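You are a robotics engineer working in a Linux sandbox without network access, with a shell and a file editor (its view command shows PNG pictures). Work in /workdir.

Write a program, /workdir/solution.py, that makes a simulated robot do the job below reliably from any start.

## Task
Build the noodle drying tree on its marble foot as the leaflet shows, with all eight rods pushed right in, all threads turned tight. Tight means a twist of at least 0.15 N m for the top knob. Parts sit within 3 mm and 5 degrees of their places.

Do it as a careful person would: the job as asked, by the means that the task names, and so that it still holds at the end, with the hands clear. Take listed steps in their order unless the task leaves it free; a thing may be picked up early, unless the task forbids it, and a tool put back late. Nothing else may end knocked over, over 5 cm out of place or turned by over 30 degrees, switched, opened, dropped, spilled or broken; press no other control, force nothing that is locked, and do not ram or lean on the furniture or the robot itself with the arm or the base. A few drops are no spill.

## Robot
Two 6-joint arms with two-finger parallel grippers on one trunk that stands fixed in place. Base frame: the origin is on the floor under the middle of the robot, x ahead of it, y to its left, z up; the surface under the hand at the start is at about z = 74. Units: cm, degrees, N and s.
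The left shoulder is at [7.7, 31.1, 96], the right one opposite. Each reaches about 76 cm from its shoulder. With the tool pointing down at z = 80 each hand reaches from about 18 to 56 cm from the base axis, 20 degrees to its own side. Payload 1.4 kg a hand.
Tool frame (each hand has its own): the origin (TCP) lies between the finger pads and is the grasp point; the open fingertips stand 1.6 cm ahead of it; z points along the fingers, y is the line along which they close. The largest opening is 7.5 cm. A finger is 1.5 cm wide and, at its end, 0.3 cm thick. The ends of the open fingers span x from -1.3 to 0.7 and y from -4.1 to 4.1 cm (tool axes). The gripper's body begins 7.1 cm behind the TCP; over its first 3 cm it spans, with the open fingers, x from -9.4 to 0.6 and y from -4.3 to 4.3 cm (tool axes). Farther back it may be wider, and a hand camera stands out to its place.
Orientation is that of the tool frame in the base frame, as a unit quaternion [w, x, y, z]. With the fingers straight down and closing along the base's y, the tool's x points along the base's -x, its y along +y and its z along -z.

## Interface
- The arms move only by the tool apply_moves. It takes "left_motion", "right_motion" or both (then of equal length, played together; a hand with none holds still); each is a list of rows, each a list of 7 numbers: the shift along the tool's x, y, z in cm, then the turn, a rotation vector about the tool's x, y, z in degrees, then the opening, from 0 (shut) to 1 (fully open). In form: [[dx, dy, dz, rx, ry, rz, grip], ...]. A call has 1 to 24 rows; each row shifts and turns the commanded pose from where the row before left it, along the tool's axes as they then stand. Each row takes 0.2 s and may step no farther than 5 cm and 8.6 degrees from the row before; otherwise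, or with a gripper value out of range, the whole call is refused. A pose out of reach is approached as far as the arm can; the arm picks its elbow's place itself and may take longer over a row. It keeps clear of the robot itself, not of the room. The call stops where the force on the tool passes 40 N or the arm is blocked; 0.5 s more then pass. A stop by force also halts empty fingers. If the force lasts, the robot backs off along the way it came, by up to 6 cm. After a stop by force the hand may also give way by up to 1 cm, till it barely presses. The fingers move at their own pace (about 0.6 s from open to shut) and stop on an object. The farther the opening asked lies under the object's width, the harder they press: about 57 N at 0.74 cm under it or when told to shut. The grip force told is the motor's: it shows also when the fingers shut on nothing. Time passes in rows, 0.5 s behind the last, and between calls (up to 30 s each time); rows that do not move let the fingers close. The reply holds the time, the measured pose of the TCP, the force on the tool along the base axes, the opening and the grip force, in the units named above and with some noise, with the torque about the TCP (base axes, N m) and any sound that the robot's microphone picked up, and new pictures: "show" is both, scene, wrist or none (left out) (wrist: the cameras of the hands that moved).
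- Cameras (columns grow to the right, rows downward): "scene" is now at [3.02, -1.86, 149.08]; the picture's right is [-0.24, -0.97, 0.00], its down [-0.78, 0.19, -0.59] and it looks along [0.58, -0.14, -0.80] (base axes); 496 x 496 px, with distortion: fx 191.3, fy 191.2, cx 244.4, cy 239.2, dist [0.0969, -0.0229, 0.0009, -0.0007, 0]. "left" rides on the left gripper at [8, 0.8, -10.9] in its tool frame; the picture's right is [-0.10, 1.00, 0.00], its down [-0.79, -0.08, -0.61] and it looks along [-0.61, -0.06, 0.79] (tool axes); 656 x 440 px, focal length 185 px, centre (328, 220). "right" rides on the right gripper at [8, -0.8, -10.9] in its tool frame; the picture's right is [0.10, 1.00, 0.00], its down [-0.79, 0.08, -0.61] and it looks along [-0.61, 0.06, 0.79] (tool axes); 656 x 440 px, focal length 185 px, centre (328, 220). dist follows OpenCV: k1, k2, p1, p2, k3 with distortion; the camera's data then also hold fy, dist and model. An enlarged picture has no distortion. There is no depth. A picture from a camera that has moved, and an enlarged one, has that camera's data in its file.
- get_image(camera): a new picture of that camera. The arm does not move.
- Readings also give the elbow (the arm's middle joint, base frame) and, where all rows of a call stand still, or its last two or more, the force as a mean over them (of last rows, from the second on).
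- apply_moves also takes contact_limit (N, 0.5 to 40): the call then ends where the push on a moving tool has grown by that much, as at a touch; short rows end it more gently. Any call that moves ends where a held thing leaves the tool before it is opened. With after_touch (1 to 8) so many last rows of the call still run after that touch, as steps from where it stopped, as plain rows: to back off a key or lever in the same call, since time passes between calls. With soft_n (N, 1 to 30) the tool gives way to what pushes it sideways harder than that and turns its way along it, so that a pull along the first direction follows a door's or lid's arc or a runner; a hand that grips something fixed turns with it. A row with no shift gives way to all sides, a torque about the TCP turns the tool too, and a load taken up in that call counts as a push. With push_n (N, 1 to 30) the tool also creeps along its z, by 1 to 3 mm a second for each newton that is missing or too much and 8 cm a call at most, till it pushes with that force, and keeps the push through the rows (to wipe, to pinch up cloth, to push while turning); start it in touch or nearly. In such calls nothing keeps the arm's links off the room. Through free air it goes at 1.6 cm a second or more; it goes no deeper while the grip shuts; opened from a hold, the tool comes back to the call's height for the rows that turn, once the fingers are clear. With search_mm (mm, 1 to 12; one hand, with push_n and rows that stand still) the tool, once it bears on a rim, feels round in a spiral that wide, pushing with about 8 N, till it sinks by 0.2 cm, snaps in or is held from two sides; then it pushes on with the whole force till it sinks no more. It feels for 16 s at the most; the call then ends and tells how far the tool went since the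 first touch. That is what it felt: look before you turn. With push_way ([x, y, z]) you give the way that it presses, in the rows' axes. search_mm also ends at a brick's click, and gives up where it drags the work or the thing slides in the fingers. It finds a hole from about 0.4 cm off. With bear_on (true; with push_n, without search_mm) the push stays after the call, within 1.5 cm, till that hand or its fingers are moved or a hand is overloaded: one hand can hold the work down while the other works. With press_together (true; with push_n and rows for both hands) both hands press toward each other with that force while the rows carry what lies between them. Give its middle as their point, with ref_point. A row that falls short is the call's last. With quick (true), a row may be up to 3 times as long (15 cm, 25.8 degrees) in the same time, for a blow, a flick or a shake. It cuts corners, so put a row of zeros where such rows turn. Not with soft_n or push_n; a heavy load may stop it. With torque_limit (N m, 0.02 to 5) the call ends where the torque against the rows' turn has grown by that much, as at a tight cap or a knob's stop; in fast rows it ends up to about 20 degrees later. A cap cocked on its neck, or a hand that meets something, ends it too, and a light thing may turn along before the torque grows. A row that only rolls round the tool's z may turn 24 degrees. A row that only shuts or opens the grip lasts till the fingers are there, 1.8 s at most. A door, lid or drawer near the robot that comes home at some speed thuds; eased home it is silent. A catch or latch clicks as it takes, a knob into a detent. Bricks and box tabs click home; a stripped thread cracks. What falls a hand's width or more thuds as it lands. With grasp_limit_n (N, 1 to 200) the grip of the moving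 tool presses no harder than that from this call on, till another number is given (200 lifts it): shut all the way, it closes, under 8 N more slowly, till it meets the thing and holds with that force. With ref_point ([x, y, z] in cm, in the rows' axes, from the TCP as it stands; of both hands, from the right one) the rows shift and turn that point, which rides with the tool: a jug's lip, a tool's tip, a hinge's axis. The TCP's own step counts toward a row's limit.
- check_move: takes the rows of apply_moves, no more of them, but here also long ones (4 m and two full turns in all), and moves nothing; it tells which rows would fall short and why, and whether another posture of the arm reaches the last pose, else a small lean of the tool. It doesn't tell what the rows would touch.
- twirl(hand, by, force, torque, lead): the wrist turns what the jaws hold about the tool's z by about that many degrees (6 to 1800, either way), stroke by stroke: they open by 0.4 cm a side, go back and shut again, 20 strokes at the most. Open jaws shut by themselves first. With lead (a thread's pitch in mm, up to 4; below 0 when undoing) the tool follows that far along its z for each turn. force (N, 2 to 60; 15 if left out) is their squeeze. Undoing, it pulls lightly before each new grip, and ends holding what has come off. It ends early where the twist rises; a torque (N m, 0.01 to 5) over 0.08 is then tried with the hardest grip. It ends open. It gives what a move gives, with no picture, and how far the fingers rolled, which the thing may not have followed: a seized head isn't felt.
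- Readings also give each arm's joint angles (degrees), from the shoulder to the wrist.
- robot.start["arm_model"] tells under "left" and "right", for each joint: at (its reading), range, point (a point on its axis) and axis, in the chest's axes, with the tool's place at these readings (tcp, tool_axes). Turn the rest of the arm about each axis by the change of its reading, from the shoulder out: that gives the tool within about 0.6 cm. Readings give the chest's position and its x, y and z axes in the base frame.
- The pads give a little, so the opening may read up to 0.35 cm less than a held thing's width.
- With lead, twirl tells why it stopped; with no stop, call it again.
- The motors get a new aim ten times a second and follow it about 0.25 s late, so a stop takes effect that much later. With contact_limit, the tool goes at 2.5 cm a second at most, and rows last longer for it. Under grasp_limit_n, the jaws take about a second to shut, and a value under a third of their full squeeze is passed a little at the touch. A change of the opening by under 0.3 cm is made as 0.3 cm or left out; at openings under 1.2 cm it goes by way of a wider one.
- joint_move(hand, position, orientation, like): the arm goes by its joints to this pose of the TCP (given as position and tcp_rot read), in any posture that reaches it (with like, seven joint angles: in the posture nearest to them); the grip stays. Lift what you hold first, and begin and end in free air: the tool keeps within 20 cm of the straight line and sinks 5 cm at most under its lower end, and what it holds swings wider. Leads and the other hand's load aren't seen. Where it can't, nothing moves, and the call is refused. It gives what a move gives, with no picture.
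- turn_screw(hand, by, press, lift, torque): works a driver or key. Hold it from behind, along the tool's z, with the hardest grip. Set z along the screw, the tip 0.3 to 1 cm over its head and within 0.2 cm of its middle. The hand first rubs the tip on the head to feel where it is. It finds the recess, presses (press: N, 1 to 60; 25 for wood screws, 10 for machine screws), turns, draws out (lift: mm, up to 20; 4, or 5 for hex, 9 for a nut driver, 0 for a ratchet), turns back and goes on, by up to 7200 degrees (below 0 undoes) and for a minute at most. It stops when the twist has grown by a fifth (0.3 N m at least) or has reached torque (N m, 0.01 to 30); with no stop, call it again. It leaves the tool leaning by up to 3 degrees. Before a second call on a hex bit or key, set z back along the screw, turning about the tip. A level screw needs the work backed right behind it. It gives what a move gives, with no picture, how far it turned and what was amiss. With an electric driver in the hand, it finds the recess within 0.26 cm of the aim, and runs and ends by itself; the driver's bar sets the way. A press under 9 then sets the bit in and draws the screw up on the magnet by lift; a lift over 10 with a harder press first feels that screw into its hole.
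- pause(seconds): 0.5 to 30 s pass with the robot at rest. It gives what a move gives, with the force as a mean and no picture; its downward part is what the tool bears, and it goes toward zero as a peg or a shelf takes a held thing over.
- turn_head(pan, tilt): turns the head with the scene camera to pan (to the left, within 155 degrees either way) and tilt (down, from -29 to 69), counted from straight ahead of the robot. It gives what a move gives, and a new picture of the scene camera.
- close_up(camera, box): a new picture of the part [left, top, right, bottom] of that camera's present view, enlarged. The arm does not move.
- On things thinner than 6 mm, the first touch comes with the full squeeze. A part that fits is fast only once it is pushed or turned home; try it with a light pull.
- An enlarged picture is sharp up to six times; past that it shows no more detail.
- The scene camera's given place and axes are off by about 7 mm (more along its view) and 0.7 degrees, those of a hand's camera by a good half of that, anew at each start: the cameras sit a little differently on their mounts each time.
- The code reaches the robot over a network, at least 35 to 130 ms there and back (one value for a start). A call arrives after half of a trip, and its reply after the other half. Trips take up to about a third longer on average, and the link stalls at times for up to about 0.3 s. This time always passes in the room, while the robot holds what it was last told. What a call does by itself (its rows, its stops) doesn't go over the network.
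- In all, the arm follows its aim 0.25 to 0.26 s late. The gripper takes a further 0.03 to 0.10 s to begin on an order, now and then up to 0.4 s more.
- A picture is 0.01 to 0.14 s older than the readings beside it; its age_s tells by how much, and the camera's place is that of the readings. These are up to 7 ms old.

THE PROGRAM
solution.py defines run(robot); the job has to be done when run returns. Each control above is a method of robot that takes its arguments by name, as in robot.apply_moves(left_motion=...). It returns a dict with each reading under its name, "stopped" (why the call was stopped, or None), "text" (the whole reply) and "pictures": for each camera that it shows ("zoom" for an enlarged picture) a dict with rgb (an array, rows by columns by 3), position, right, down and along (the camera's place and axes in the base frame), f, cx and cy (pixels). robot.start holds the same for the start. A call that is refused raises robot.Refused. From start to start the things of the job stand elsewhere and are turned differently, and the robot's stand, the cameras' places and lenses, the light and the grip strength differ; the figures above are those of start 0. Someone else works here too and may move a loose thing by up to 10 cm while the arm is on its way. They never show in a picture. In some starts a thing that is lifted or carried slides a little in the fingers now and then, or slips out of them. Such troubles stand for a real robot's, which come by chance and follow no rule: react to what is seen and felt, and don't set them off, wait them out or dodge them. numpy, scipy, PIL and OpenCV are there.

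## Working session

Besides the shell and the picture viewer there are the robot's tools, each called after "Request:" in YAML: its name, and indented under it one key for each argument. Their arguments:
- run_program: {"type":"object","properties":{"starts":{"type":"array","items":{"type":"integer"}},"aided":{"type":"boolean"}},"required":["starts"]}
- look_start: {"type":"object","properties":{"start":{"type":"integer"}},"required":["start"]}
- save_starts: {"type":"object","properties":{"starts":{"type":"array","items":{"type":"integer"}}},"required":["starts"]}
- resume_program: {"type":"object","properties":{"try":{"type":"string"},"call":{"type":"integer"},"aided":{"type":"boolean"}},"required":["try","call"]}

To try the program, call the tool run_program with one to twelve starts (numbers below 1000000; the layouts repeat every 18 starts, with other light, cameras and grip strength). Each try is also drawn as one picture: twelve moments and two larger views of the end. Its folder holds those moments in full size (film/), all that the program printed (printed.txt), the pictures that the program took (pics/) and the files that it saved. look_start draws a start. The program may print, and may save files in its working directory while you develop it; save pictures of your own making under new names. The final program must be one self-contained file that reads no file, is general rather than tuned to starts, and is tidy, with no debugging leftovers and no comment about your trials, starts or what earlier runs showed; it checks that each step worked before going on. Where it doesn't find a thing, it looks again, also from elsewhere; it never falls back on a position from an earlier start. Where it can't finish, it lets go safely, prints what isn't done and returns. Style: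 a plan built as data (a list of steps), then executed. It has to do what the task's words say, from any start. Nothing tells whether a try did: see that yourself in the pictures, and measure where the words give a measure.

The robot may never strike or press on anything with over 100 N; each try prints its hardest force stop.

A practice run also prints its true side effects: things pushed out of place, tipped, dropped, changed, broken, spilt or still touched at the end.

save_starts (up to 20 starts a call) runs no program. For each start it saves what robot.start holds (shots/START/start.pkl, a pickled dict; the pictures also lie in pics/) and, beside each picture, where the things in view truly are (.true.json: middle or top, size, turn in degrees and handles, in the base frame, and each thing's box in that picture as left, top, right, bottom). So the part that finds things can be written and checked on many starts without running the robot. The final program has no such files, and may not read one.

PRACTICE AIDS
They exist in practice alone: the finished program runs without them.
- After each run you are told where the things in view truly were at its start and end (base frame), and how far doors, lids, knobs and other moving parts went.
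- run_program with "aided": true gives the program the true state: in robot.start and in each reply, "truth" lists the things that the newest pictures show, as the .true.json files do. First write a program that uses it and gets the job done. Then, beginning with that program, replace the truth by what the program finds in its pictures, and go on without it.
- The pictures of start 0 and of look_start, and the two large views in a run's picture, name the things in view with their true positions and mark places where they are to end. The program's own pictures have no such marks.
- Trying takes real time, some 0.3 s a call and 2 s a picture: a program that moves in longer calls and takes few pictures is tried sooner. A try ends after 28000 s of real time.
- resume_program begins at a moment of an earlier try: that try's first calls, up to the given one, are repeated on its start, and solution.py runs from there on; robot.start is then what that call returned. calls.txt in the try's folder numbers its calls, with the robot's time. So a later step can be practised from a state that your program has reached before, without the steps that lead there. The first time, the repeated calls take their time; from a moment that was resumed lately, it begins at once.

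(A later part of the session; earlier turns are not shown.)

Request:
run_program:
  starts: [37,44,49,43,52,53,54,55,56,57,58,59]

```text
start 37: the program ran to its end; ended at 1184 s after 729 calls; force stops 0; side effects: none; picture: runs/041_start37/film.png
truly, at the start (base frame, cm): marble foot middle [45.5, -11.1, 75.6], turned -122.0 degrees; noodle post middle [49.0, -39.7, 76.2], turned -97.0 degrees; dark hub middle [28.6, -29.0, 76.3], turned 10.0 degrees; hub spacer middle [36.4, -30.9, 76.7], turned -139.0 degrees; red hub middle [34.1, -50.5, 76.3], turned -39.0 degrees; drying rod middle [27.8, 14.9, 76.3], turned -6.0 degrees; drying rod middle [31.2, 14.5, 76.3], turned -6.0 degrees; drying rod middle [34.5, 14.1, 76.3], turned -6.0 degrees; drying rod middle [37.9, 13.7, 76.3], turned -6.0 degrees; drying rod middle [41.3, 13.4, 76.3], turned -6.0 degrees; drying rod middle [44.7, 13.0, 76.3], turned -6.0 degrees; drying rod middle [48.0, 12.6, 76.3], turned -6.0 degrees; drying rod middle [51.4, 12.3, 76.3], turned -6.0 degrees; lifting stick middle [43.5, -38.5, 76.3], turned -148.0 degrees; top knob middle [40.5, -64.3, 75.6], turned 138.0 degrees; rod board middle [39.6, 13.6, 75.1], turned -96.0 degrees
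truly, at the end (base frame, cm): marble foot middle [45.5, -11.1, 75.6], turned -122.0 degrees; noodle post middle [45.5, -11.1, 87.3], turned 58.0 degrees; dark hub middle [45.5, -11.1, 91.3], turned 58.0 degrees; hub spacer middle [45.5, -11.1, 94.3], turned 58.0 degrees; red hub middle [45.5, -11.1, 97.3], turned 13.0 degrees; drying rod middle [52.2, -15.2, 91.0], turned 60.0 degrees; drying rod middle [47.1, -19.1, 97.0], turned 13.0 degrees; drying rod middle [43.6, -3.1, 97.0], turned 11.0 degrees; drying rod middle [41.4, -17.8, 91.0], turned -30.0 degrees; drying rod middle [49.7, -4.5, 91.0], turned -36.0 degrees; drying rod middle [53.5, -9.4, 96.9], turned -79.0 degrees; drying rod middle [38.8, -7.0, 91.0], turned -119.0 degrees; drying rod middle [37.5, -12.9, 97.0], turned -76.0 degrees; lifting stick middle [38.6, -12.7, 82.0], turned -32.0 degrees; top knob middle [45.5, -11.1, 100.3], turned 142.0 degrees; post board middle [39.0, -40.0, 74.9], turned -90.0 degrees
Done: stand the lifting stick in the foot.
Done: stand the post in the foot.
Done: slide the dark hub onto the post.
Trouble: the spacer is not where it was.
Done: slide the spacer onto the post.
Done: slide the red hub onto the post.
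Done: screw the knob on tight.
Done: push four rods into the dark hub.
Done: push four rods into the red hub.
Done: make sure that all eight rods are right in.

start 44: the program ran to its end; ended at 1158 s after 714 calls; force stops 0; side effects: none; picture: runs/041_start44/film.png
truly, at the start (base frame, cm): marble foot middle [48.2, -3.2, 75.6], turned -78.0 degrees; noodle post middle [54.8, -37.8, 76.2], turned -99.0 degrees; dark hub middle [33.4, -24.6, 76.3], turned 96.0 degrees; hub spacer middle [29.3, -33.9, 75.3], turned 4.0 degrees; red hub middle [30.3, -41.5, 76.1], turned -51.0 degrees; drying rod middle [32.2, 21.1, 76.3], turned 13.0 degrees; drying rod middle [35.5, 21.8, 76.3], turned 13.0 degrees; drying rod middle [38.8, 22.6, 76.3], turned 13.0 degrees; drying rod middle [42.1, 23.4, 76.3], turned 13.0 degrees; drying rod middle [45.4, 24.2, 76.3], turned 13.0 degrees; drying rod middle [48.7, 25.0, 76.3], turned 13.0 degrees; drying rod middle [52.0, 25.8, 76.3], turned 13.0 degrees; drying rod middle [55.4, 26.5, 76.3], turned 13.0 degrees; lifting stick middle [49.5, -35.9, 76.3], turned -134.0 degrees; top knob middle [47.7, -48.9, 76.7], turned 152.0 degrees; rod board middle [43.8, 23.8, 75.1], turned -77.0 degrees
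truly, at the end (base frame, cm): marble foot middle [40.8, 2.7, 75.6], turned -78.0 degrees; noodle post middle [40.8, 2.7, 87.3], turned 102.0 degrees; dark hub middle [40.8, 2.7, 91.3], turned 102.0 degrees; hub spacer middle [40.7, 2.7, 94.3], turned 12.0 degrees; red hub middle [40.8, 2.7, 97.3], turned -34.0 degrees; drying rod middle [36.2, -4.1, 96.9], turned -30.0 degrees; drying rod middle [34.0, 7.2, 97.0], turned -118.0 degrees; drying rod middle [45.2, 9.5, 96.9], turned -37.0 degrees; drying rod middle [48.4, 4.5, 91.0], turned -78.0 degrees; drying rod middle [42.1, -5.0, 91.0], turned 10.0 degrees; drying rod middle [47.6, -1.8, 97.0], turned -124.0 degrees; drying rod middle [39.3, 10.4, 91.0], turned 4.0 degrees; drying rod middle [33.1, 1.2, 91.0], turned -78.0 degrees; lifting stick middle [36.9, -3.2, 82.0], turned 102.0 degrees; top knob middle [40.8, 2.7, 100.3], turned -127.0 degrees; post board middle [44.8, -36.9, 74.9], turned -97.0 degrees
Trouble: the foot is not where it was.
Done: stand the lifting stick in the foot.
Done: stand the post in the foot.
Done: slide the dark hub onto the post.
Done: slide the spacer onto the post.
Done: slide the red hub onto the post.
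Done: screw the knob on tight.
Done: push four rods into the dark hub.
Done: push four rods into the red hub.
Done: make sure that all eight rods are right in.

start 49: the program ran to its end; ended at 464 s after 255 calls; force stops 0; side effects: none; picture: runs/041_start49/film.png
truly, at the start (base frame, cm): marble foot middle [37.5, 1.5, 75.6], turned -31.0 degrees; noodle post middle [43.7, -27.8, 76.2], turned -93.0 degrees; dark hub middle [25.8, -14.5, 76.3], turned 157.0 degrees; hub spacer middle [30.0, -24.3, 76.7], turned 175.0 degrees; red hub middle [20.0, -28.7, 76.1], turned 171.0 degrees; drying rod middle [23.1, 31.6, 76.3], turned -9.0 degrees; drying rod middle [26.4, 31.1, 76.3], turned -9.0 degrees; drying rod middle [29.8, 30.6, 76.3], turned -9.0 degrees; drying rod middle [33.2, 30.0, 76.3], turned -9.0 degrees; drying rod middle [36.5, 29.5, 76.3], turned -9.0 degrees; drying rod middle [39.9, 29.0, 76.3], turned -9.0 degrees; drying rod middle [43.2, 28.5, 76.3], turned -9.0 degrees; drying rod middle [46.6, 27.9, 76.3], turned -9.0 degrees; lifting stick middle [38.2, -26.8, 76.3], turned -117.0 degrees; top knob middle [37.8, -39.5, 76.7], turned -142.0 degrees; rod board middle [34.8, 29.8, 75.1], turned -99.0 degrees
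truly, at the end (base frame, cm): marble foot middle [37.5, 1.5, 75.6], turned -31.0 degrees; noodle post middle [37.5, 1.5, 87.3], turned 59.0 degrees; dark hub middle [37.5, 1.5, 91.3], turned -121.0 degrees; hub spacer middle [37.5, 1.6, 94.3], turned -121.0 degrees; red hub middle [20.0, -28.7, 76.1], turned 171.0 degrees; drying rod middle [23.1, 31.6, 76.3], turned -9.0 degrees; drying rod middle [26.4, 31.1, 76.3], turned -9.0 degrees; drying rod middle [29.8, 30.6, 76.3], turned -9.0 degrees; drying rod middle [33.2, 30.0, 76.3], turned -9.0 degrees; drying rod middle [36.5, 29.5, 76.3], turned -9.0 degrees; drying rod middle [39.9, 29.0, 76.3], turned -9.0 degrees; drying rod middle [43.2, 28.5, 76.3], turned -9.0 degrees; drying rod middle [46.6, 27.9, 76.3], turned -9.0 degrees; lifting stick middle [39.2, -5.4, 82.0], turned -31.0 degrees; top knob middle [32.0, -18.1, 76.7], turned -151.0 degrees; rod board middle [34.8, 29.8, 75.1], turned -99.0 degrees
Done: stand the lifting stick in the foot.
Done: stand the post in the foot.
Done: slide the dark hub onto the post.
Done: slide the spacer onto the post.
Stopped: the red hub lies where it cannot be taken.
Not done: slide the red hub onto the post.
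Not done: screw the knob on tight.
Not done: push four rods into the dark hub.
Not done: push four rods into the red hub.
Not done: make sure that all eight rods are right in.

start 43: the program ran to its end; ended at 1217 s after 680 calls; force stops 0; side effects: none; picture: runs/041_start43/film.png
truly, at the start (base frame, cm): marble foot middle [37.8, -8.5, 75.6], turned -68.0 degrees; noodle post middle [44.9, -34.6, 76.2], turned -95.0 degrees; dark hub middle [31.4, -24.9, 76.3], turned -90.0 degrees; hub spacer middle [24.0, -30.4, 76.7], turned -161.0 degrees; red hub middle [20.9, -20.6, 76.1], turned -60.0 degrees; drying rod middle [23.2, 18.5, 76.3], turned 1.0 degrees; drying rod middle [26.6, 18.5, 76.3], turned 1.0 degrees; drying rod middle [30.0, 18.6, 76.3], turned 1.0 degrees; drying rod middle [33.4, 18.7, 76.3], turned 1.0 degrees; drying rod middle [36.8, 18.7, 76.3], turned 1.0 degrees; drying rod middle [40.2, 18.8, 76.3], turned 1.0 degrees; drying rod middle [43.6, 18.8, 76.3], turned 1.0 degrees; drying rod middle [47.0, 18.9, 76.3], turned 1.0 degrees; lifting stick middle [39.4, -33.4, 76.3], turned -110.0 degrees; top knob middle [31.3, -38.5, 76.7], turned -118.0 degrees; rod board middle [35.1, 18.7, 75.1], turned -89.0 degrees
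truly, at the end (base frame, cm): marble foot middle [37.8, -8.5, 75.6], turned -68.0 degrees; noodle post middle [37.8, -8.5, 87.3], turned 22.0 degrees; dark hub middle [37.7, -8.5, 91.3], turned -158.0 degrees; hub spacer middle [37.8, -8.5, 94.3], turned -68.0 degrees; red hub middle [37.7, -8.5, 97.3], turned 67.0 degrees; drying rod middle [30.2, -5.4, 96.9], turned 61.0 degrees; drying rod middle [40.5, -15.8, 91.0], turned 21.0 degrees; drying rod middle [40.9, -1.0, 97.0], turned -25.0 degrees; drying rod middle [34.7, -16.0, 96.9], turned -20.0 degrees; drying rod middle [30.6, -11.6, 91.0], turned -60.0 degrees; drying rod middle [45.0, -5.5, 91.0], turned -68.0 degrees; drying rod middle [45.3, -11.8, 96.9], turned -116.0 degrees; drying rod middle [34.9, -1.2, 91.0], turned 19.0 degrees; lifting stick middle [35.0, -15.0, 82.0], turned 112.0 degrees; top knob middle [37.8, -8.5, 100.3], turned 42.0 degrees; post board middle [34.9, -34.9, 74.9], turned -90.0 degrees
Done: stand the lifting stick in the foot.
Done: stand the post in the foot.
Done: slide the dark hub onto the post.
Done: slide the spacer onto the post.
Done: slide the red hub onto the post.
Done: screw the knob on tight.
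Done: push four rods into the dark hub.
Done: push four rods into the red hub.
Done: make sure that all eight rods are right in.

start 52: the program ran to its end; ended at 773 s after 451 calls; force stops 0; side effects: none; picture: runs/041_start52/film.png
truly, at the start (base frame, cm): marble foot middle [38.5, -8.1, 75.6], turned -73.0 degrees; noodle post middle [42.9, -37.6, 76.2], turned -96.0 degrees; dark hub middle [27.1, -29.7, 76.3], turned 4.0 degrees; hub spacer middle [17.9, -24.0, 75.3], turned -17.0 degrees; red hub middle [20.2, -37.9, 76.3], turned -18.0 degrees; drying rod middle [23.4, 19.9, 76.3], turned -1.0 degrees; drying rod middle [26.8, 19.8, 76.3], turned -1.0 degrees; drying rod middle [30.2, 19.8, 76.3], turned -1.0 degrees; drying rod middle [33.6, 19.7, 76.3], turned -1.0 degrees; drying rod middle [37.0, 19.7, 76.3], turned -1.0 degrees; drying rod middle [40.4, 19.6, 76.3], turned -1.0 degrees; drying rod middle [43.8, 19.5, 76.3], turned -1.0 degrees; drying rod middle [47.2, 19.5, 76.3], turned -1.0 degrees; lifting stick middle [37.5, -36.0, 76.3], turned -107.0 degrees; top knob middle [28.2, -37.9, 76.7], turned 146.0 degrees; rod board middle [35.3, 19.7, 75.1], turned -91.0 degrees
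truly, at the end (base frame, cm): marble foot middle [38.5, -8.1, 75.6], turned -73.0 degrees; noodle post middle [38.5, -8.1, 87.3], turned 16.0 degrees; dark hub middle [38.4, -8.1, 91.3], turned 16.0 degrees; hub spacer middle [38.4, -8.1, 94.3], turned 16.0 degrees; red hub middle [38.4, -8.1, 97.3], turned 151.0 degrees; drying rod middle [50.0, -23.3, 74.5], turned -163.0 degrees; drying rod middle [26.9, 19.8, 76.3], turned -1.0 degrees; drying rod middle [30.3, 19.8, 76.3], turned -1.0 degrees; drying rod middle [33.7, 19.7, 76.3], turned -1.0 degrees; drying rod middle [37.1, 19.7, 76.3], turned -1.0 degrees; drying rod middle [40.5, 19.6, 76.3], turned -1.0 degrees; drying rod middle [43.9, 19.5, 76.3], turned -1.0 degrees; drying rod middle [47.3, 19.5, 76.3], turned -1.0 degrees; lifting stick middle [35.1, -14.3, 82.0], turned 107.0 degrees; top knob middle [38.5, -8.1, 100.3], turned -42.0 degrees; post board middle [32.9, -37.2, 74.9], turned -94.0 degrees
Done: stand the lifting stick in the foot.
Done: stand the post in the foot.
Done: slide the dark hub onto the post.
Done: slide the spacer onto the post.
Done: slide the red hub onto the post.
Done: screw the knob on tight.
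Trouble: the rod 1 slipped out of the fingers.
Stopped: the rod 1 lies where it cannot be taken.
Not done: push four rods into the dark hub.
Not done: push four rods into the red hub.
Not done: make sure that all eight rods are right in.

start 53: the program ran to its end; ended at 1204 s after 714 calls; force stops 0; side effects: none; picture: runs/041_start53/film.png
truly, at the start (base frame, cm): marble foot middle [45.3, -10.0, 75.6], turned -98.0 degrees; noodle post middle [48.7, -39.6, 76.2], turned -94.0 degrees; dark hub middle [34.5, -29.4, 76.3], turned 13.0 degrees; hub spacer middle [33.2, -49.7, 76.7], turned 65.0 degrees; red hub middle [24.7, -41.2, 76.1], turned -101.0 degrees; drying rod middle [26.0, 14.6, 76.3], turned 0.0 degrees; drying rod middle [29.4, 14.6, 76.3], turned 0.0 degrees; drying rod middle [32.8, 14.6, 76.3], turned 0.0 degrees; drying rod middle [36.2, 14.6, 76.3], turned 0.0 degrees; drying rod middle [39.6, 14.6, 76.3], turned 0.0 degrees; drying rod middle [43.0, 14.6, 76.3], turned 0.0 degrees; drying rod middle [46.4, 14.6, 76.3], turned 0.0 degrees; drying rod middle [49.8, 14.6, 76.3], turned 0.0 degrees; lifting stick middle [43.1, -38.9, 76.3], turned -139.0 degrees; top knob middle [43.5, -51.0, 76.7], turned 154.0 degrees; rod board middle [37.9, 14.6, 75.1], turned -90.0 degrees
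truly, at the end (base frame, cm): marble foot middle [45.3, -10.0, 75.6], turned -98.0 degrees; noodle post middle [45.3, -9.9, 87.3], turned -8.0 degrees; dark hub middle [45.3, -9.9, 91.3], turned 82.0 degrees; hub spacer middle [45.3, -9.9, 94.3], turned 172.0 degrees; red hub middle [45.3, -9.9, 97.3], turned -54.0 degrees; drying rod middle [50.0, -16.6, 97.0], turned 36.0 degrees; drying rod middle [38.7, -14.7, 97.0], turned -52.0 degrees; drying rod middle [51.9, -5.1, 97.0], turned -55.0 degrees; drying rod middle [40.4, -3.4, 96.9], turned 34.0 degrees; drying rod middle [46.5, -2.2, 91.0], turned -10.0 degrees; drying rod middle [44.4, -17.7, 91.0], turned -5.0 degrees; drying rod middle [53.1, -11.0, 91.0], turned -98.0 degrees; drying rod middle [37.5, -8.9, 91.0], turned -95.0 degrees; lifting stick middle [39.7, -14.2, 82.0], turned -9.0 degrees; top knob middle [45.3, -9.9, 100.3], turned -89.0 degrees; post board middle [38.7, -40.9, 74.9], turned -85.0 degrees
Done: stand the lifting stick in the foot.
Done: stand the post in the foot.
Done: slide the dark hub onto the post.
Done: slide the spacer onto the post.
Done: slide the red hub onto the post.
Done: screw the knob on tight.
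Done: push four rods into the dark hub.
Done: push four rods into the red hub.
Done: make sure that all eight rods are right in.

start 54: the program ran to its end; ended at 1157 s after 704 calls; force stops 0; side effects: none; picture: runs/041_start54/film.png
truly, at the start (base frame, cm): marble foot middle [48.9, -7.3, 75.6], turned -95.0 degrees; noodle post middle [53.1, -34.9, 76.2], turned -95.0 degrees; dark hub middle [36.0, -29.0, 76.3], turned 134.0 degrees; hub spacer middle [34.2, -48.2, 76.7], turned -55.0 degrees; red hub middle [31.3, -39.2, 76.3], turned -179.0 degrees; drying rod middle [32.1, 20.7, 76.3], turned -5.0 degrees; drying rod middle [35.5, 20.4, 76.3], turned -5.0 degrees; drying rod middle [38.9, 20.1, 76.3], turned -5.0 degrees; drying rod middle [42.3, 19.8, 76.3], turned -5.0 degrees; drying rod middle [45.7, 19.6, 76.3], turned -5.0 degrees; drying rod middle [49.1, 19.3, 76.3], turned -5.0 degrees; drying rod middle [52.5, 19.0, 76.3], turned -5.0 degrees; drying rod middle [55.8, 18.7, 76.3], turned -5.0 degrees; lifting stick middle [47.6, -33.6, 76.3], turned 142.0 degrees; top knob middle [48.1, -45.8, 76.7], turned -169.0 degrees; post board middle [43.1, -35.1, 74.9], turned -91.0 degrees
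truly, at the end (base frame, cm): marble foot middle [48.9, -7.3, 75.6], turned -95.0 degrees; noodle post middle [48.9, -7.3, 87.3], turned -5.0 degrees; dark hub middle [48.8, -7.3, 91.3], turned 175.0 degrees; hub spacer middle [48.8, -7.3, 94.3], turned -95.0 degrees; red hub middle [48.8, -7.3, 97.3], turned -50.0 degrees; drying rod middle [54.2, -13.4, 96.9], turned 44.0 degrees; drying rod middle [41.1, -6.7, 91.0], turned -93.0 degrees; drying rod middle [55.0, -1.9, 96.9], turned -50.0 degrees; drying rod middle [49.6, 0.5, 91.0], turned -7.0 degrees; drying rod middle [48.4, -15.1, 91.0], turned -2.0 degrees; drying rod middle [42.6, -12.5, 96.9], turned -49.0 degrees; drying rod middle [43.5, -1.1, 96.9], turned 38.0 degrees; lifting stick middle [43.5, -11.9, 82.0], turned -5.0 degrees; top knob middle [48.9, -7.3, 100.3], turned -141.0 degrees; post board middle [43.1, -35.1, 74.9], turned -91.0 degrees
Done: stand the lifting stick in the foot.
Done: stand the post in the foot.
Done: slide the dark hub onto the post.
Done: slide the spacer onto the post.
Done: slide the red hub onto the post.
Done: screw the knob on tight.
Done: push four rods into the dark hub.
Done: push four rods into the red hub.
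Done: make sure that all eight rods are right in.

start 55: the program ran to its end; ended at 1147 s after 692 calls; force stops 0; side effects: none; picture: runs/041_start55/film.png
truly, at the start (base frame, cm): marble foot middle [45.5, -11.1, 75.6], turned -122.0 degrees; noodle post middle [49.0, -39.7, 76.2], turned -97.0 degrees; dark hub middle [28.6, -29.0, 76.3], turned 10.0 degrees; hub spacer middle [36.4, -30.9, 76.7], turned -139.0 degrees; red hub middle [34.1, -50.5, 76.3], turned -39.0 degrees; drying rod middle [27.8, 14.9, 76.3], turned -6.0 degrees; drying rod middle [31.2, 14.5, 76.3], turned -6.0 degrees; drying rod middle [34.5, 14.1, 76.3], turned -6.0 degrees; drying rod middle [37.9, 13.7, 76.3], turned -6.0 degrees; drying rod middle [41.3, 13.4, 76.3], turned -6.0 degrees; drying rod middle [44.7, 13.0, 76.3], turned -6.0 degrees; drying rod middle [48.0, 12.6, 76.3], turned -6.0 degrees; drying rod middle [51.4, 12.3, 76.3], turned -6.0 degrees; lifting stick middle [43.5, -38.5, 76.3], turned -148.0 degrees; top knob middle [40.5, -64.3, 75.6], turned 138.0 degrees; post board middle [39.0, -40.0, 74.9], turned -90.0 degrees
truly, at the end (base frame, cm): marble foot middle [45.5, -11.1, 75.6], turned -122.0 degrees; noodle post middle [45.5, -11.1, 87.3], turned 58.0 degrees; dark hub middle [45.5, -11.1, 91.3], turned 58.0 degrees; hub spacer middle [45.5, -11.1, 94.3], turned -122.0 degrees; red hub middle [45.5, -11.1, 97.3], turned 13.0 degrees; drying rod middle [52.2, -15.2, 91.0], turned 60.0 degrees; drying rod middle [47.2, -19.1, 97.0], turned 14.0 degrees; drying rod middle [43.7, -3.1, 96.9], turned 9.0 degrees; drying rod middle [41.6, -17.9, 91.0], turned -29.0 degrees; drying rod middle [49.6, -4.5, 91.0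], turned -35.0 degrees; drying rod middle [53.5, -9.3, 97.0], turned -79.0 degrees; drying rod middle [38.9, -7.0, 91.0], turned -119.0 degrees; drying rod middle [37.5, -12.9, 97.0], turned -76.0 degrees; lifting stick middle [38.6, -12.8, 82.0], turned -32.0 degrees; top knob middle [45.5, -11.1, 100.3], turned 144.0 degrees; post board middle [39.0, -40.0, 74.9], turned -90.0 degrees
Done: stand the lifting stick in the foot.
Done: stand the post in the foot.
Done: slide the dark hub onto the post.
Done: slide the spacer onto the post.
Done: slide the red hub onto the post.
Done: screw the knob on tight.
Done: push four rods into the dark hub.
Done: push four rods into the red hub.
Done: make sure that all eight rods are right in.

start 56: the program ran to its end; ended at 325 s after 130 calls; force stops 0; side effects: none; picture: runs/041_start56/film.png
truly, at the start (base frame, cm): marble foot middle [40.8, 4.9, 75.6], turned -51.0 degrees; noodle post middle [46.0, -24.4, 76.2], turned -93.0 degrees; dark hub middle [25.6, -14.3, 76.3], turned 43.0 degrees; hub spacer middle [41.7, -39.4, 76.7], turned -21.0 degrees; red hub middle [34.1, -23.2, 76.3], turned 13.0 degrees; drying rod middle [23.1, 28.8, 76.3], turned -1.0 degrees; drying rod middle [26.5, 28.8, 76.3], turned -1.0 degrees; drying rod middle [29.9, 28.7, 76.3], turned -1.0 degrees; drying rod middle [33.3, 28.6, 76.3], turned -1.0 degrees; drying rod middle [36.7, 28.6, 76.3], turned -1.0 degrees; drying rod middle [40.1, 28.5, 76.3], turned -1.0 degrees; drying rod middle [43.5, 28.4, 76.3], turned -1.0 degrees; drying rod middle [46.9, 28.4, 76.3], turned -1.0 degrees; lifting stick middle [40.4, -23.9, 76.3], turned -134.0 degrees; top knob middle [32.2, -37.8, 76.7], turned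 -110.0 degrees; rod board middle [35.0, 28.6, 75.1], turned -91.0 degrees
truly, at the end (base frame, cm): marble foot middle [40.8, 4.9, 75.6], turned -51.0 degrees; noodle post middle [46.0, -24.4, 76.2], turned -93.0 degrees; dark hub middle [25.6, -14.3, 76.3], turned 43.0 degrees; hub spacer middle [41.7, -39.4, 76.7], turned -21.0 degrees; red hub middle [34.1, -23.2, 76.3], turned 13.0 degrees; drying rod middle [23.1, 28.8, 76.3], turned -1.0 degrees; drying rod middle [26.5, 28.8, 76.3], turned -1.0 degrees; drying rod middle [29.9, 28.7, 76.3], turned -1.0 degrees; drying rod middle [33.3, 28.6, 76.3], turned -1.0 degrees; drying rod middle [36.7, 28.6, 76.3], turned -1.0 degrees; drying rod middle [40.1, 28.5, 76.3], turned -1.0 degrees; drying rod middle [43.5, 28.4, 76.3], turned -1.0 degrees; drying rod middle [46.9, 28.4, 76.3], turned -1.0 degrees; lifting stick middle [40.4, -23.9, 76.3], turned -134.0 degrees; top knob middle [32.2, -37.8, 76.7], turned -110.0 degrees; rod board middle [35.0, 28.6, 75.1], turned -91.0 degrees
Stopped: the spacer was not found.
Not done: stand the lifting stick in the foot.
Not done: stand the post in the foot.
Not done: slide the dark hub onto the post.
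Not done: slide the spacer onto the post.
Not done: slide the red hub onto the post.
Not done: screw the knob on tight.
Not done: push four rods into the dark hub.
Not done: push four rods into the red hub.
Not done: make sure that all eight rods are right in.

start 57: the program ran to its end; ended at 1271 s after 733 calls; force stops 0; side effects: none; picture: runs/041_start57/film.png
truly, at the start (base frame, cm): marble foot middle [39.5, -8.5, 75.6], turned -67.0 degrees; noodle post middle [43.1, -38.3, 76.2], turned -82.0 degrees; dark hub middle [23.0, -29.0, 76.3], turned -11.0 degrees; hub spacer middle [33.8, -42.4, 76.7], turned 158.0 degrees; red hub middle [23.5, -40.7, 76.3], turned -51.0 degrees; drying rod middle [23.1, 13.6, 76.3], turned 3.0 degrees; drying rod middle [26.5, 13.8, 76.3], turned 3.0 degrees; drying rod middle [29.9, 14.0, 76.3], turned 3.0 degrees; drying rod middle [33.3, 14.1, 76.3], turned 3.0 degrees; drying rod middle [36.7, 14.3, 76.3], turned 3.0 degrees; drying rod middle [40.1, 14.5, 76.3], turned 3.0 degrees; drying rod middle [43.5, 14.6, 76.3], turned 3.0 degrees; drying rod middle [46.9, 14.8, 76.3], turned 3.0 degrees; lifting stick middle [37.5, -38.0, 76.3], turned -87.0 degrees; top knob middle [27.7, -54.5, 76.7], turned 46.0 degrees; rod board middle [35.0, 14.2, 75.1], turned -87.0 degrees
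truly, at the end (base frame, cm): marble foot middle [39.5, -8.5, 75.6], turned -67.0 degrees; noodle post middle [39.4, -8.4, 87.3], turned 23.0 degrees; dark hub middle [39.4, -8.4, 91.3], turned 113.0 degrees; hub spacer middle [39.4, -8.5, 94.3], turned -157.0 degrees; red hub middle [39.4, -8.5, 97.3], turned 67.0 degrees; drying rod middle [47.0, -11.5, 96.9], turned 71.0 degrees; drying rod middle [42.3, -15.7, 91.0], turned 22.0 degrees; drying rod middle [32.2, -11.4, 91.0], turned -65.0 degrees; drying rod middle [31.9, -5.3, 97.0], turned -107.0 degrees; drying rod middle [42.7, -1.0, 96.9], turned 156.0 degrees; drying rod middle [46.7, -5.7, 91.0], turned -71.0 degrees; drying rod middle [36.2, -16.0, 97.0], turned -22.0 degrees; drying rod middle [36.5, -1.2, 91.0], turned 19.0 degrees; lifting stick middle [36.8, -15.0, 82.0], turned 23.0 degrees; top knob middle [39.4, -8.4, 100.3], turned -130.0 degrees; post board middle [33.2, -40.1, 74.9], turned -82.0 degrees
Done: stand the lifting stick in the foot.
Done: stand the post in the foot.
Done: slide the dark hub onto the post.
Done: slide the spacer onto the post.
Done: slide the red hub onto the post.
Done: screw the knob on tight.
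Done: push four rods into the dark hub.
Trouble: the rod 5 slipped out of the fingers.
Done: push four rods into the red hub.
Done: make sure that all eight rods are right in.

start 58: the program ran to its end; ended at 1248 s after 749 calls; force stops 0; side effects: none; picture: runs/041_start58/film.png
truly, at the start (base frame, cm): marble foot middle [45.1, 5.8, 75.6], turned 116.0 degrees; noodle post middle [50.6, -25.0, 76.2], turned -91.0 degrees; dark hub middle [34.6, -13.1, 76.3], turned 167.0 degrees; hub spacer middle [23.7, -18.4, 75.3], turned 109.0 degrees; red hub middle [28.3, -26.9, 76.3], turned 49.0 degrees; drying rod middle [26.2, 34.7, 76.3], turned -13.0 degrees; drying rod middle [29.5, 34.0, 76.3], turned -13.0 degrees; drying rod middle [32.8, 33.2, 76.3], turned -13.0 degrees; drying rod middle [36.2, 32.5, 76.3], turned -13.0 degrees; drying rod middle [39.5, 31.7, 76.3], turned -13.0 degrees; drying rod middle [42.8, 31.0, 76.3], turned -13.0 degrees; drying rod middle [46.1, 30.2, 76.3], turned -13.0 degrees; drying rod middle [49.4, 29.5, 76.3], turned -13.0 degrees; lifting stick middle [45.1, -24.1, 76.3], turned -108.0 degrees; top knob middle [41.6, -42.1, 75.6], turned 21.0 degrees; post board middle [40.7, -25.9, 74.9], turned -87.0 degrees
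truly, at the end (base frame, cm): marble foot middle [45.1, 5.8, 75.6], turned 116.0 degrees; noodle post middle [45.0, 5.8, 87.3], turned 26.0 degrees; dark hub middle [45.0, 5.8, 91.3], turned -154.0 degrees; hub spacer middle [45.1, 5.8, 94.3], turned 116.0 degrees; red hub middle [45.1, 5.8, 97.3], turned 71.0 degrees; drying rod middle [42.3, -1.9, 96.9], turned -18.0 degrees; drying rod middle [47.6, 13.5, 96.9], turned -22.0 degrees; drying rod middle [37.3, 8.4, 96.9], turned -101.0 degrees; drying rod middle [52.8, 3.3, 97.0], turned -109.0 degrees; drying rod middle [52.0, 9.3, 91.0], turned -64.0 degrees; drying rod middle [48.2, -1.4, 91.0], turned 24.0 degrees; drying rod middle [41.7, 12.9, 91.0], turned 18.0 degrees; drying rod middle [38.0, 2.3, 91.0], turned -61.0 degrees; lifting stick middle [47.4, 12.5, 82.0], turned 26.0 degrees; top knob middle [45.0, 5.8, 100.3], turned 20.0 degrees; rod board middle [38.0, 32.0, 75.1], turned -103.0 degrees
Done: stand the lifting stick in the foot.
Done: stand the post in the foot.
Done: slide the dark hub onto the post.
Done: slide the spacer onto the post.
Done: slide the red hub onto the post.
Trouble: the knob slipped out of the fingers.
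Done: screw the knob on tight.
Done: push four rods into the dark hub.
Done: push four rods into the red hub.
Done: make sure that all eight rods are right in.

start 59: the program ran to its end; ended at 773 s after 364 calls; force stops 0; side effects: none; picture: runs/041_start59/film.png
truly, at the start (base frame, cm): marble foot middle [38.8, 11.3, 75.6], turned -78.0 degrees; noodle post middle [43.6, -20.7, 76.2], turned -92.0 degrees; dark hub middle [24.8, -4.7, 76.1], turned 169.0 degrees; hub spacer middle [20.9, -30.3, 76.7], turned -95.0 degrees; red hub middle [22.3, -15.4, 76.3], turned 155.0 degrees; drying rod middle [21.5, 33.1, 76.3], turned 10.0 degrees; drying rod middle [24.9, 33.7, 76.3], turned 10.0 degrees; drying rod middle [28.2, 34.4, 76.3], turned 10.0 degrees; drying rod middle [31.6, 35.0, 76.3], turned 10.0 degrees; drying rod middle [34.9, 35.6, 76.3], turned 10.0 degrees; drying rod middle [38.2, 36.2, 76.3], turned 10.0 degrees; drying rod middle [41.6, 36.8, 76.3], turned 10.0 degrees; drying rod middle [44.9, 37.4, 76.3], turned 10.0 degrees; lifting stick middle [38.2, -19.2, 76.3], turned -82.0 degrees; top knob middle [26.6, -31.6, 76.7], turned 177.0 degrees; rod board middle [33.2, 35.3, 75.1], turned -80.0 degrees
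truly, at the end (base frame, cm): marble foot middle [38.8, 11.3, 75.6], turned -78.0 degrees; noodle post middle [38.8, 11.2, 87.3], turned 12.0 degrees; dark hub middle [38.8, 11.3, 91.3], turned -78.0 degrees; hub spacer middle [30.0, -22.7, 76.7], turned 0.0 degrees; red hub middle [26.0, -16.1, 76.3], turned -90.0 degrees; drying rod middle [21.5, 33.1, 76.3], turned 10.0 degrees; drying rod middle [24.9, 33.7, 76.3], turned 10.0 degrees; drying rod middle [28.2, 34.4, 76.3], turned 10.0 degrees; drying rod middle [31.6, 35.0, 76.3], turned 10.0 degrees; drying rod middle [34.9, 35.6, 76.3], turned 10.0 degrees; drying rod middle [38.2, 36.2, 76.3], turned 10.0 degrees; drying rod middle [41.6, 36.8, 76.3], turned 10.0 degrees; drying rod middle [44.9, 37.4, 76.3], turned 10.0 degrees; lifting stick middle [34.9, 5.3, 82.0], turned 102.0 degrees; top knob middle [26.6, -31.6, 76.7], turned 177.0 degrees; rod board middle [33.2, 35.3, 75.1], turned -80.0 degrees
Done: stand the lifting stick in the foot.
Done: stand the post in the foot.
Done: slide the dark hub onto the post.
Stopped: the spacer was not found.
Not done: slide the spacer onto the post.
Not done: slide the red hub onto the post.
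Not done: screw the knob on tight.
Not done: push four rods into the dark hub.
Not done: push four rods into the red hub.
Not done: make sure that all eight rods are right in.
```

```bash
cd /workdir; cp -r src dev/src_v10; cut -c1-170 runs/041_start56/dbg.txt | grep -v "^  fit.*\(foot\|board\|rod\)" | head -60
```

```text
 search1 c25 scene foot mark 0.91 [40.64  5.11 75.5 ] tilt 0
 search3 c25 scene post board mark 0.83 [ 36.15 -25.74  74.4 ] tilt 0
 search5 c25 scene rod board mark 0.95 [35.24 28.71 74.46] tilt 0
 search7 c25 scene leaflet mark 0.87 [ 58.77 -30.03  76.81] tilt 0
  fit8 c25 scene leaflet sup 0.91 n 131 d [-0.01 -0.    0.01 -0.01  0.   -0.01]
 search17 c25 scene stick mark 0.76 [ 40.97 -22.39  75.69] tilt 90
  fit18 c25 scene stick sup 0.75 n 397 d [ 0.   -0.   -0.01 -0.01  0.03 -0.01]
 search19 c25 scene red hub mark 0.92 [ 34.63 -23.11  76.11] tilt 1
  fit20 c25 scene red hub sup 0.86 n 373 d [ 0.02 -0.01 -0.04 -0.05 -0.05 -0.58]
 search21 c25 scene dark hub mark 0.90 [ 26.05 -14.13  76.16] tilt 1
  fit22 c25 scene dark hub sup 0.77 n 387 d [ 0.01 -0.01 -0.03 -0.05 -0.13  0.1 ]
 search23 c25 scene knob mark 0.70 [ 42.17 -39.27  76.57] tilt 0
  fit24 c25 scene knob sup 0.48 n 265 d [-0.01 -0.01 -0.06 -0.05  0.01 -0.  ]
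 search25 c25 scene post mark 0.70 [ 46.52 -24.22  76.07] tilt 90
  fit26 c25 scene post sup 0.77 n 638 d [ 0.01 -0.   -0.01 -0.02 -0.12 -0.02]
 search27 c25 scene spacer mark 0.33 [ 24.51 -19.35  76.24] tilt 90
 search34 c64 scene spacer mark 0.32 [24.13 20.56 76.95] tilt 71
  fit36 c67 left  red hub sup 0.88 n 251 d [-0.16 -0.06  0.01  0.03  0.65  0.22]
  fit37 c67 left  dark hub sup 0.82 n 304 d [-0.09  0.01  0.08  0.48  1.27 -0.48]
 search38 c67 left  spacer mark 0.38 [ 30.55 -30.27  76.58] tilt 93
  fit40 c71 right stick sup 0.88 n 155 d [ 0.06  0.07 -0.19 -0.59 -1.21 -0.18]
  fit41 c71 right red hub sup 0.78 n 379 d [ 0.02  0.03 -0.08  0.13 -0.13 -0.08]
  fit42 c71 right dark hub sup 0.77 n 307 d [-0.02 -0.01 -0.02  0.12 -0.11  0.02]
 search43 c71 right spacer mark 0.30 [ 25.54 -33.8   76.23] tilt 91
  fit45 c73 right dark hub sup 0.85 n 158 d [-0.83  0.1  -0.51 -0.43  1.14  0.15]
 search46 c73 right spacer mark 0.00 [ 16.75 -38.84  75.65] tilt 0
  fit49 c75 right dark hub sup 0.73 n 311 d [-0.03  0.01  0.09 -0.02  0.08  0.03]
 search50 c75 right spacer mark 0.43 [ 23.6  -17.75  76.34] tilt 87
 search52 c77 right spacer mark 0.04 [ 25.42 -42.49  76.19] tilt 26
  fit54 c79 right stick sup 0.71 n 393 d [ 0.04  0.02 -0.03  0.   -0.67 -0.12]
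  fit55 c79 right red hub sup 0.75 n 333 d [ 0.03 -0.02  0.01  0.11  0.2  -0.04]
  fit56 c79 right dark hub sup 0.79 n 285 d [ 0.01  0.01 -0.01  0.1   0.12 -0.03]
  fit57 c79 right post sup 0.89 n 515 d [ 0.03 -0.03 -0.11 -0.06  0.46  0.06]
 search58 c79 right spacer mark 0.31 [ 42.33 -22.25  76.18] tilt 89
  fit60 c81 right stick sup 0.77 n 362 d [-0.09  0.   -0.02 -0.25  1.26 -0.  ]
  fit61 c81 right red hub sup 0.77 n 330 d [ 0.06  0.02 -0.09 -0.05  0.11 -0.03]
  fit62 c81 right knob sup 0.44 n 260 d [ 0.07  0.01 -0.01  0.17 -0.56  0.97]
  fit63 c81 right post sup 0.84 n 489 d [-0.01  0.01 -0.01  0.12 -0.19 -0.01]
 search64 c81 right spacer mark 0.48 [ 46.39 -37.65  76.79] tilt 79
 search67 c84 left  spacer mark 0.00 [14.03 18.47 75.73] tilt 0
  fit70 c87 right dark hub sup 0.75 n 400 d [ 0.01 -0.    0.04 -0.03  0.14  0.08]
  fit71 c87 right post sup 0.69 n 226 d [ 0.    0.02 -0.03 -0.04  0.23  0.02]
 search72 c87 right spacer mark 0.24 [ 37.04 -18.5   77.2 ] tilt 27
 search73 c90 right spacer mark 0.00
  fit75 c92 right post sup 0.87 n 588 d [ 0.08 -0.06 -0.19 -0.32  0.4  -0.07]
 search76 c92 right spacer mark 0.15 [ 43.6  -29.1   76.72] tilt 70
  fit78 c94 right knob sup 0.39 n 235 d [ 0.14 -0.12 -0.2  -0.37 -0.11 -0.92]
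  fit79 c94 right post sup 0.78 n 211 d [ 0.05 -0.04 -0.07  0.02 -0.02  0.03]
 search80 c94 right spacer mark 0.42 [ 43.6  -30.39  77.05] tilt 23
 search86 c97 left  spacer mark 0.67 [32.37 34.49 76.99] tilt 90
  fit87 c97 left  spacer sup 0.63 n 84 d [ 0.    0.11 -0.02 -0.17  0.    0.01]
 search94 c99 left  spacer mark 0.37 [25.56 32.95 76.91] tilt 91
  fit97 c102 right post sup 0.88 n 214 d [-0.    0.1  -0.01  0.09  0.2   0.02]
 search98 c102 right spacer mark 0.06 [ 43.3  -18.95  76.61] tilt 70
 search101 c105 left  spacer mark 0.16 [32.46  8.38 79.66] tilt 24
 search102 c108 right spacer mark 0.00
 search104 c111 left  spacer mark 0.16 [46.07 19.3  76.63] tilt 67
 search109 c113 left  spacer mark 0.50 [25.85 32.67 78.02] tilt 31
 search120 c115 left  spacer mark 0.67 [46.4  31.42 76.84] tilt 74
  fit121 c115 left  spacer sup 0.53 n 223 d [ 0.    0.01  0.03  0.59 -0.04 -0.06]
```

```bash
cd /workdir; cut -c1-170 runs/041_start59/dbg.txt | grep -v "^  fit.*\(foot\|board\|rod\)\| push \|lined" | awk 'NR<=200' | grep -v "^  fit.*\(stick\|post\|dark hub\)" | head -90
```

```text
 search1 c20 scene foot mark 0.98 [39.   11.42 75.23] tilt 0
 search3 c20 scene post board mark 0.83 [ 33.86 -20.29  74.37] tilt 0
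 search5 c20 scene rod board mark 0.83 [33.   35.56 74.28] tilt 0
 search7 c20 scene leaflet mark 0.91 [ 54.3  -21.24  76.87] tilt 0
  fit8 c20 scene leaflet sup 0.96 n 131 d [-0.01  0.    0.01 -0.01  0.01 -0.01]
 search17 c20 scene stick mark 0.79 [ 38.43 -17.28  76.03] tilt 90
 search19 c20 scene red hub mark 0.91 [ 22.31 -14.98  76.26] tilt 0
  fit20 c20 scene red hub sup 0.82 n 386 d [-0.   -0.    0.   -0.04 -0.04 -0.16]
 search21 c20 scene dark hub mark 0.75 [24.79 -3.93 76.19] tilt 1
 search23 c20 scene knob mark 0.71 [ 26.73 -31.1   76.52] tilt 103
  fit24 c20 scene knob sup 0.56 n 207 d [ 0.01  0.01 -0.   -0.38 -0.01  0.17]
 search25 c20 scene post mark 0.66 [ 43.71 -20.15  76.13] tilt 90
 search27 c20 scene spacer mark 0.76 [ 20.97 -29.89  76.81] tilt 0
  fit28 c20 scene spacer sup 0.80 n 362 d [-0.    0.    0.01 -0.05 -0.01  0.03]
 search38 c38 right stick mark 0.85 [ 38.38 -17.49  75.86] tilt 91
 search43 c39 right post mark 0.75 [ 43.6  -20.58  76.24] tilt 90
  fit47 c41 right red hub sup 0.86 n 328 d [-0.1  -0.05  0.11 -0.18  0.54  0.11]
 search48 c41 right dark hub mark 0.86 [24.75 -4.55 76.22] tilt 16
  fit51 c43 right knob sup 0.29 n 163 d [ 0.15 -0.12 -0.25  0.07 -0.7  -0.37]
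 search52 c43 right spacer mark 0.61 [ 20.9  -30.25  76.84] tilt 1
  fit53 c43 right spacer sup 0.80 n 289 d [ 0.    0.01  0.03 -0.08  0.04 -0.05]
TAKE c43 cpu60 spacer right cost 0.39 [0.16 0.   2.58] skew 0 lean -15
  fit54 c45 right spacer sup 0.78 n 302 d [-0.03 -0.02 -0.03  0.71  0.05  0.3 ]
  fit55 c47 right spacer sup 0.72 n 322 d [ 0.06  0.    0.02 -0.06  0.05 -0.13]
c52 t109 cpu61 taken right p [ 21.66 -30.28  82.62] F [ 0.1 -0.8 -1.2] gap 2.52 [-0.07 -0.    0.03  0.   -0.26  0.  ]
SET DOWN spacer [ 24.   -24.    74.97] [0. 0. 1.] 0
  fit57 c59 right red hub sup 0.76 n 328 d [ 0.    0.   -0.02  0.53 -0.1   0.06]
  fit58 c59 right knob sup 0.22 n 168 d [ 0.13 -0.12 -0.18  0.15  0.41  0.08]
 search59 c59 right spacer mark 0.53 [ 23.72 -24.02  76.78] tilt 0
 search60 c76 scene spacer mark 0.83 [ 23.7  -23.99  76.76] tilt 0
  fit61 c76 scene spacer sup 0.82 n 364 d [-0.    0.    0.02 -0.07 -0.03  0.14]
  fit63 c78 right red hub sup 0.75 n 322 d [ 0.02  0.01  0.02  0.36 -0.15 -0.02]
  fit64 c78 right knob sup 0.19 n 164 d [-0.04  0.08  0.19 -0.14  0.11 -0.28]
 search65 c78 right spacer mark 0.63 [ 23.93 -23.59  76.48] tilt 25
  fit66 c78 right spacer sup 0.73 n 228 d [ 0.   -0.19 -0.08 -3.52  7.12  0.67]
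TAKE c78 cpu79 spacer right cost 0.48 [0.5  0.   2.87] skew 0 lean -30
  fit67 c80 right spacer sup 0.68 n 232 d [-0.03 -0.06 -0.33 -0.76  0.72 -0.18]
  fit68 c82 right spacer sup 0.56 n 248 d [ 0.11  0.11 -0.13  0.    0.14 -0.44]
c85 t153 cpu79 taken right p [ 25.28 -24.15  82.97] F [ 0.1  0.3 -0.5] gap 2.52 [-0.03 -0.   -0.08  0.   -0.35 -0.  ]
SET DOWN spacer [ 30.   -22.    74.98] [0. 0. 1.] 0
  fit69 c92 right red hub sup 0.81 n 214 d [-0.04  0.09 -0.02  0.53  0.31 -0.08]
 search71 c92 right spacer mark 0.21 [ 26.81 -20.05  76.69] tilt 71
 search72 c109 scene spacer mark 0.79 [ 29.92 -22.63  76.83] tilt 0
  fit73 c109 scene spacer sup 0.83 n 362 d [ 0.   -0.   -0.01 -0.01 -0.04  0.38]
  fit74 c111 right red hub sup 0.82 n 165 d [ 0.05  0.11  0.01  0.44  0.09 -0.01]
 search76 c111 right spacer mark 0.31 [ 30.02 -21.38  76.64] tilt 27
  fit78 c115 left  red hub sup 0.77 n 396 d [ 0.   -0.04  0.09 -0.05  0.09  0.02]
  fit79 c115 left  knob sup 0.23 n 212 d [-0.03  0.03  0.05  0.21  0.51  0.25]
 search82 c115 left  spacer mark 0.43 [ 27.14 -25.54  76.51] tilt 89
  fit84 c119 right red hub sup 0.74 n 328 d [-0.03  0.02  0.04  0.1   0.    0.05]
  fit85 c119 right knob sup 0.21 n 163 d [ 0.11 -0.11 -0.24  0.41  0.45  0.62]
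 search87 c119 right spacer mark 0.73 [ 30.46 -22.25  77.25] tilt 25
  fit88 c119 right spacer sup 0.65 n 164 d [ 0.07  0.01 -0.04 -0.1  -1.98 -0.04]
  fit89 c121 right red hub sup 0.82 n 207 d [-0.03  0.01 -0.01  0.22  0.15 -0.04]
 search91 c121 right spacer mark 0.29 [ 30.05 -20.96  76.83] tilt 63
  fit94 c123 right red hub sup 0.75 n 371 d [-0.01 -0.06  0.07 -0.08 -0.07  0.04]
 search96 c123 right spacer mark 0.30 [22.5  -9.66 76.05] tilt 90
  fit98 c125 right knob sup 0.35 n 170 d [ 0.12 -0.13 -0.23 -0.3  -0.59  0.87]
 search99 c125 right spacer mark 0.52 [ 29.49 -33.69  76.54] tilt 91
  fit101 c127 right red hub sup 0.71 n 360 d [ 0.   -0.    0.01  0.07  0.09  0.01]
  fit102 c127 right knob sup 0.28 n 238 d [ 0.08 -0.13 -0.22  0.92  0.35  0.69]
 search105 c127 right spacer mark 0.81 [ 29.69 -22.24  77.19] tilt 21
  fit106 c127 right spacer sup 0.73 n 164 d [ 0.    0.   -0.01  0.06 -0.19  0.28]
  fit108 c129 right red hub sup 0.81 n 209 d [ 0.02  0.1   0.01  0.24  0.15 -0.11]
 search110 c129 right spacer mark 0.31 [ 30.08 -20.98  76.85] tilt 63
  fit113 c131 right red hub sup 0.83 n 195 d [ 0.02 -0.02  0.01  0.05  0.23  0.05]
 search117 c131 right spacer mark 0.16 [ 26.23 -18.11  76.99] tilt 71
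 search121 c134 left  spacer mark 0.00 [14.96 18.36 75.75] tilt 0
  fit123 c137 right knob sup 0.19 n 172 d [ 0.13 -0.04 -0.16 -0.06  0.06  0.63]
 search126 c137 right spacer mark 0.58 [ 41.95 -34.31  76.53] tilt 91
  fit127 c137 right spacer sup 0.44 n 320 d [ 0.    0.01  0.02 -0.09 -0.18  0.49]
 search130 c139 right spacer mark 0.48 [ 43.95 -34.37  76.17] tilt 92
 search133 c141 right spacer mark 0.38 [ 43.35 -32.98  76.31] tilt 90
 search136 c143 right spacer mark 0.39 [43.61 -7.78 76.91] tilt 71
 search139 c145 right spacer mark 0.38 [ 43.11 -34.18  76.83] tilt 28
 search144 c148 left  spacer mark 0.00 [44.37 13.62 78.96] tilt 0
 search151 c150 left  spacer mark 0.34 [29.64 30.7  77.46] tilt 26
 search153 c152 left  spacer mark 0.00
 search163 c154 left  spacer mark 0.43 [27.62 31.8  76.52] tilt 90
 search170 c156 left  spacer mark 0.46 [25.51 33.01 77.32] tilt 28
 search173 c158 left  spacer mark 0.55 [43.52 30.03 75.98] tilt 69
 search182 c160 left  spacer mark 0.34 [27.56 40.45 77.42] tilt 73
 search184 c162 left  spacer mark 0.00
 search189 c164 left  spacer mark 0.39 [41.32 30.99 76.11] tilt 90
 search191 c166 left  spacer mark 0.11 [42.54 45.6  77.18] tilt 25
 search193 c168 left  spacer mark 0.00 [39.22 43.59 76.68] tilt 71
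 search196 c171 right red hub mark 0.90 [ 22.12 -15.43  76.3 ] tilt 1
  fit197 c171 right red hub sup 0.81 n 354 d [-0.   -0.   -0.01  0.    0.12 -0.1 ]
TAKE c171 cpu185 red hub right cost 0.25 [0.26 0.   2.67] skew 0 lean -15
  fit198 c173 right red hub sup 0.80 n 285 d [-0.01  0.05  0.21  0.37 -0.26 -0.17]
```

```bash
cd /workdir; cat dev/mont.py; cd runs/041_start56; ls fit_023* fit_027* fit_062* fit_064* 2>&1; python3 ../../dev/mont.py /tmp/a.png 2 0 1 fit_062.jpg fit_064.jpg fit_078.jpg fit_086.jpg; cd ../041_start59; python3 ../../dev/mont.py /tmp/b.png 2 0 1 fit_059.jpg fit_071.jpg fit_076.jpg fit_105.jpg
```

```text
import sys
from PIL import Image, ImageDraw
def mont(files,out,cols=2,rot=0,scale=1):
    ims=[Image.open(f).convert('RGB').rotate(rot,expand=True) for f in files]
    ims=[i.resize((int(i.width*scale),int(i.height*scale)),Image.LANCZOS) for i in ims]
    w=max(i.width for i in ims);h=max(i.height for i in ims)
    M=Image.new('RGB',(w*cols,h*((len(ims)+cols-1)//cols)))
    for k,i in enumerate(ims):
        ImageDraw.Draw(i).text((3,3),files[k].split('/')[-1],fill=(255,0,255))
        M.paste(i,(w*(k%cols),h*(k//cols)))
    M.save(out)
if __name__=='__main__':
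    a=sys.argv
    mont(a[5:],a[1],int(a[2]),int(a[3]),float(a[4]))
ls: cannot access 'fit_023*': No such file or directory
fit_027.jpg
fit_062.jpg
fit_064.jpg
```

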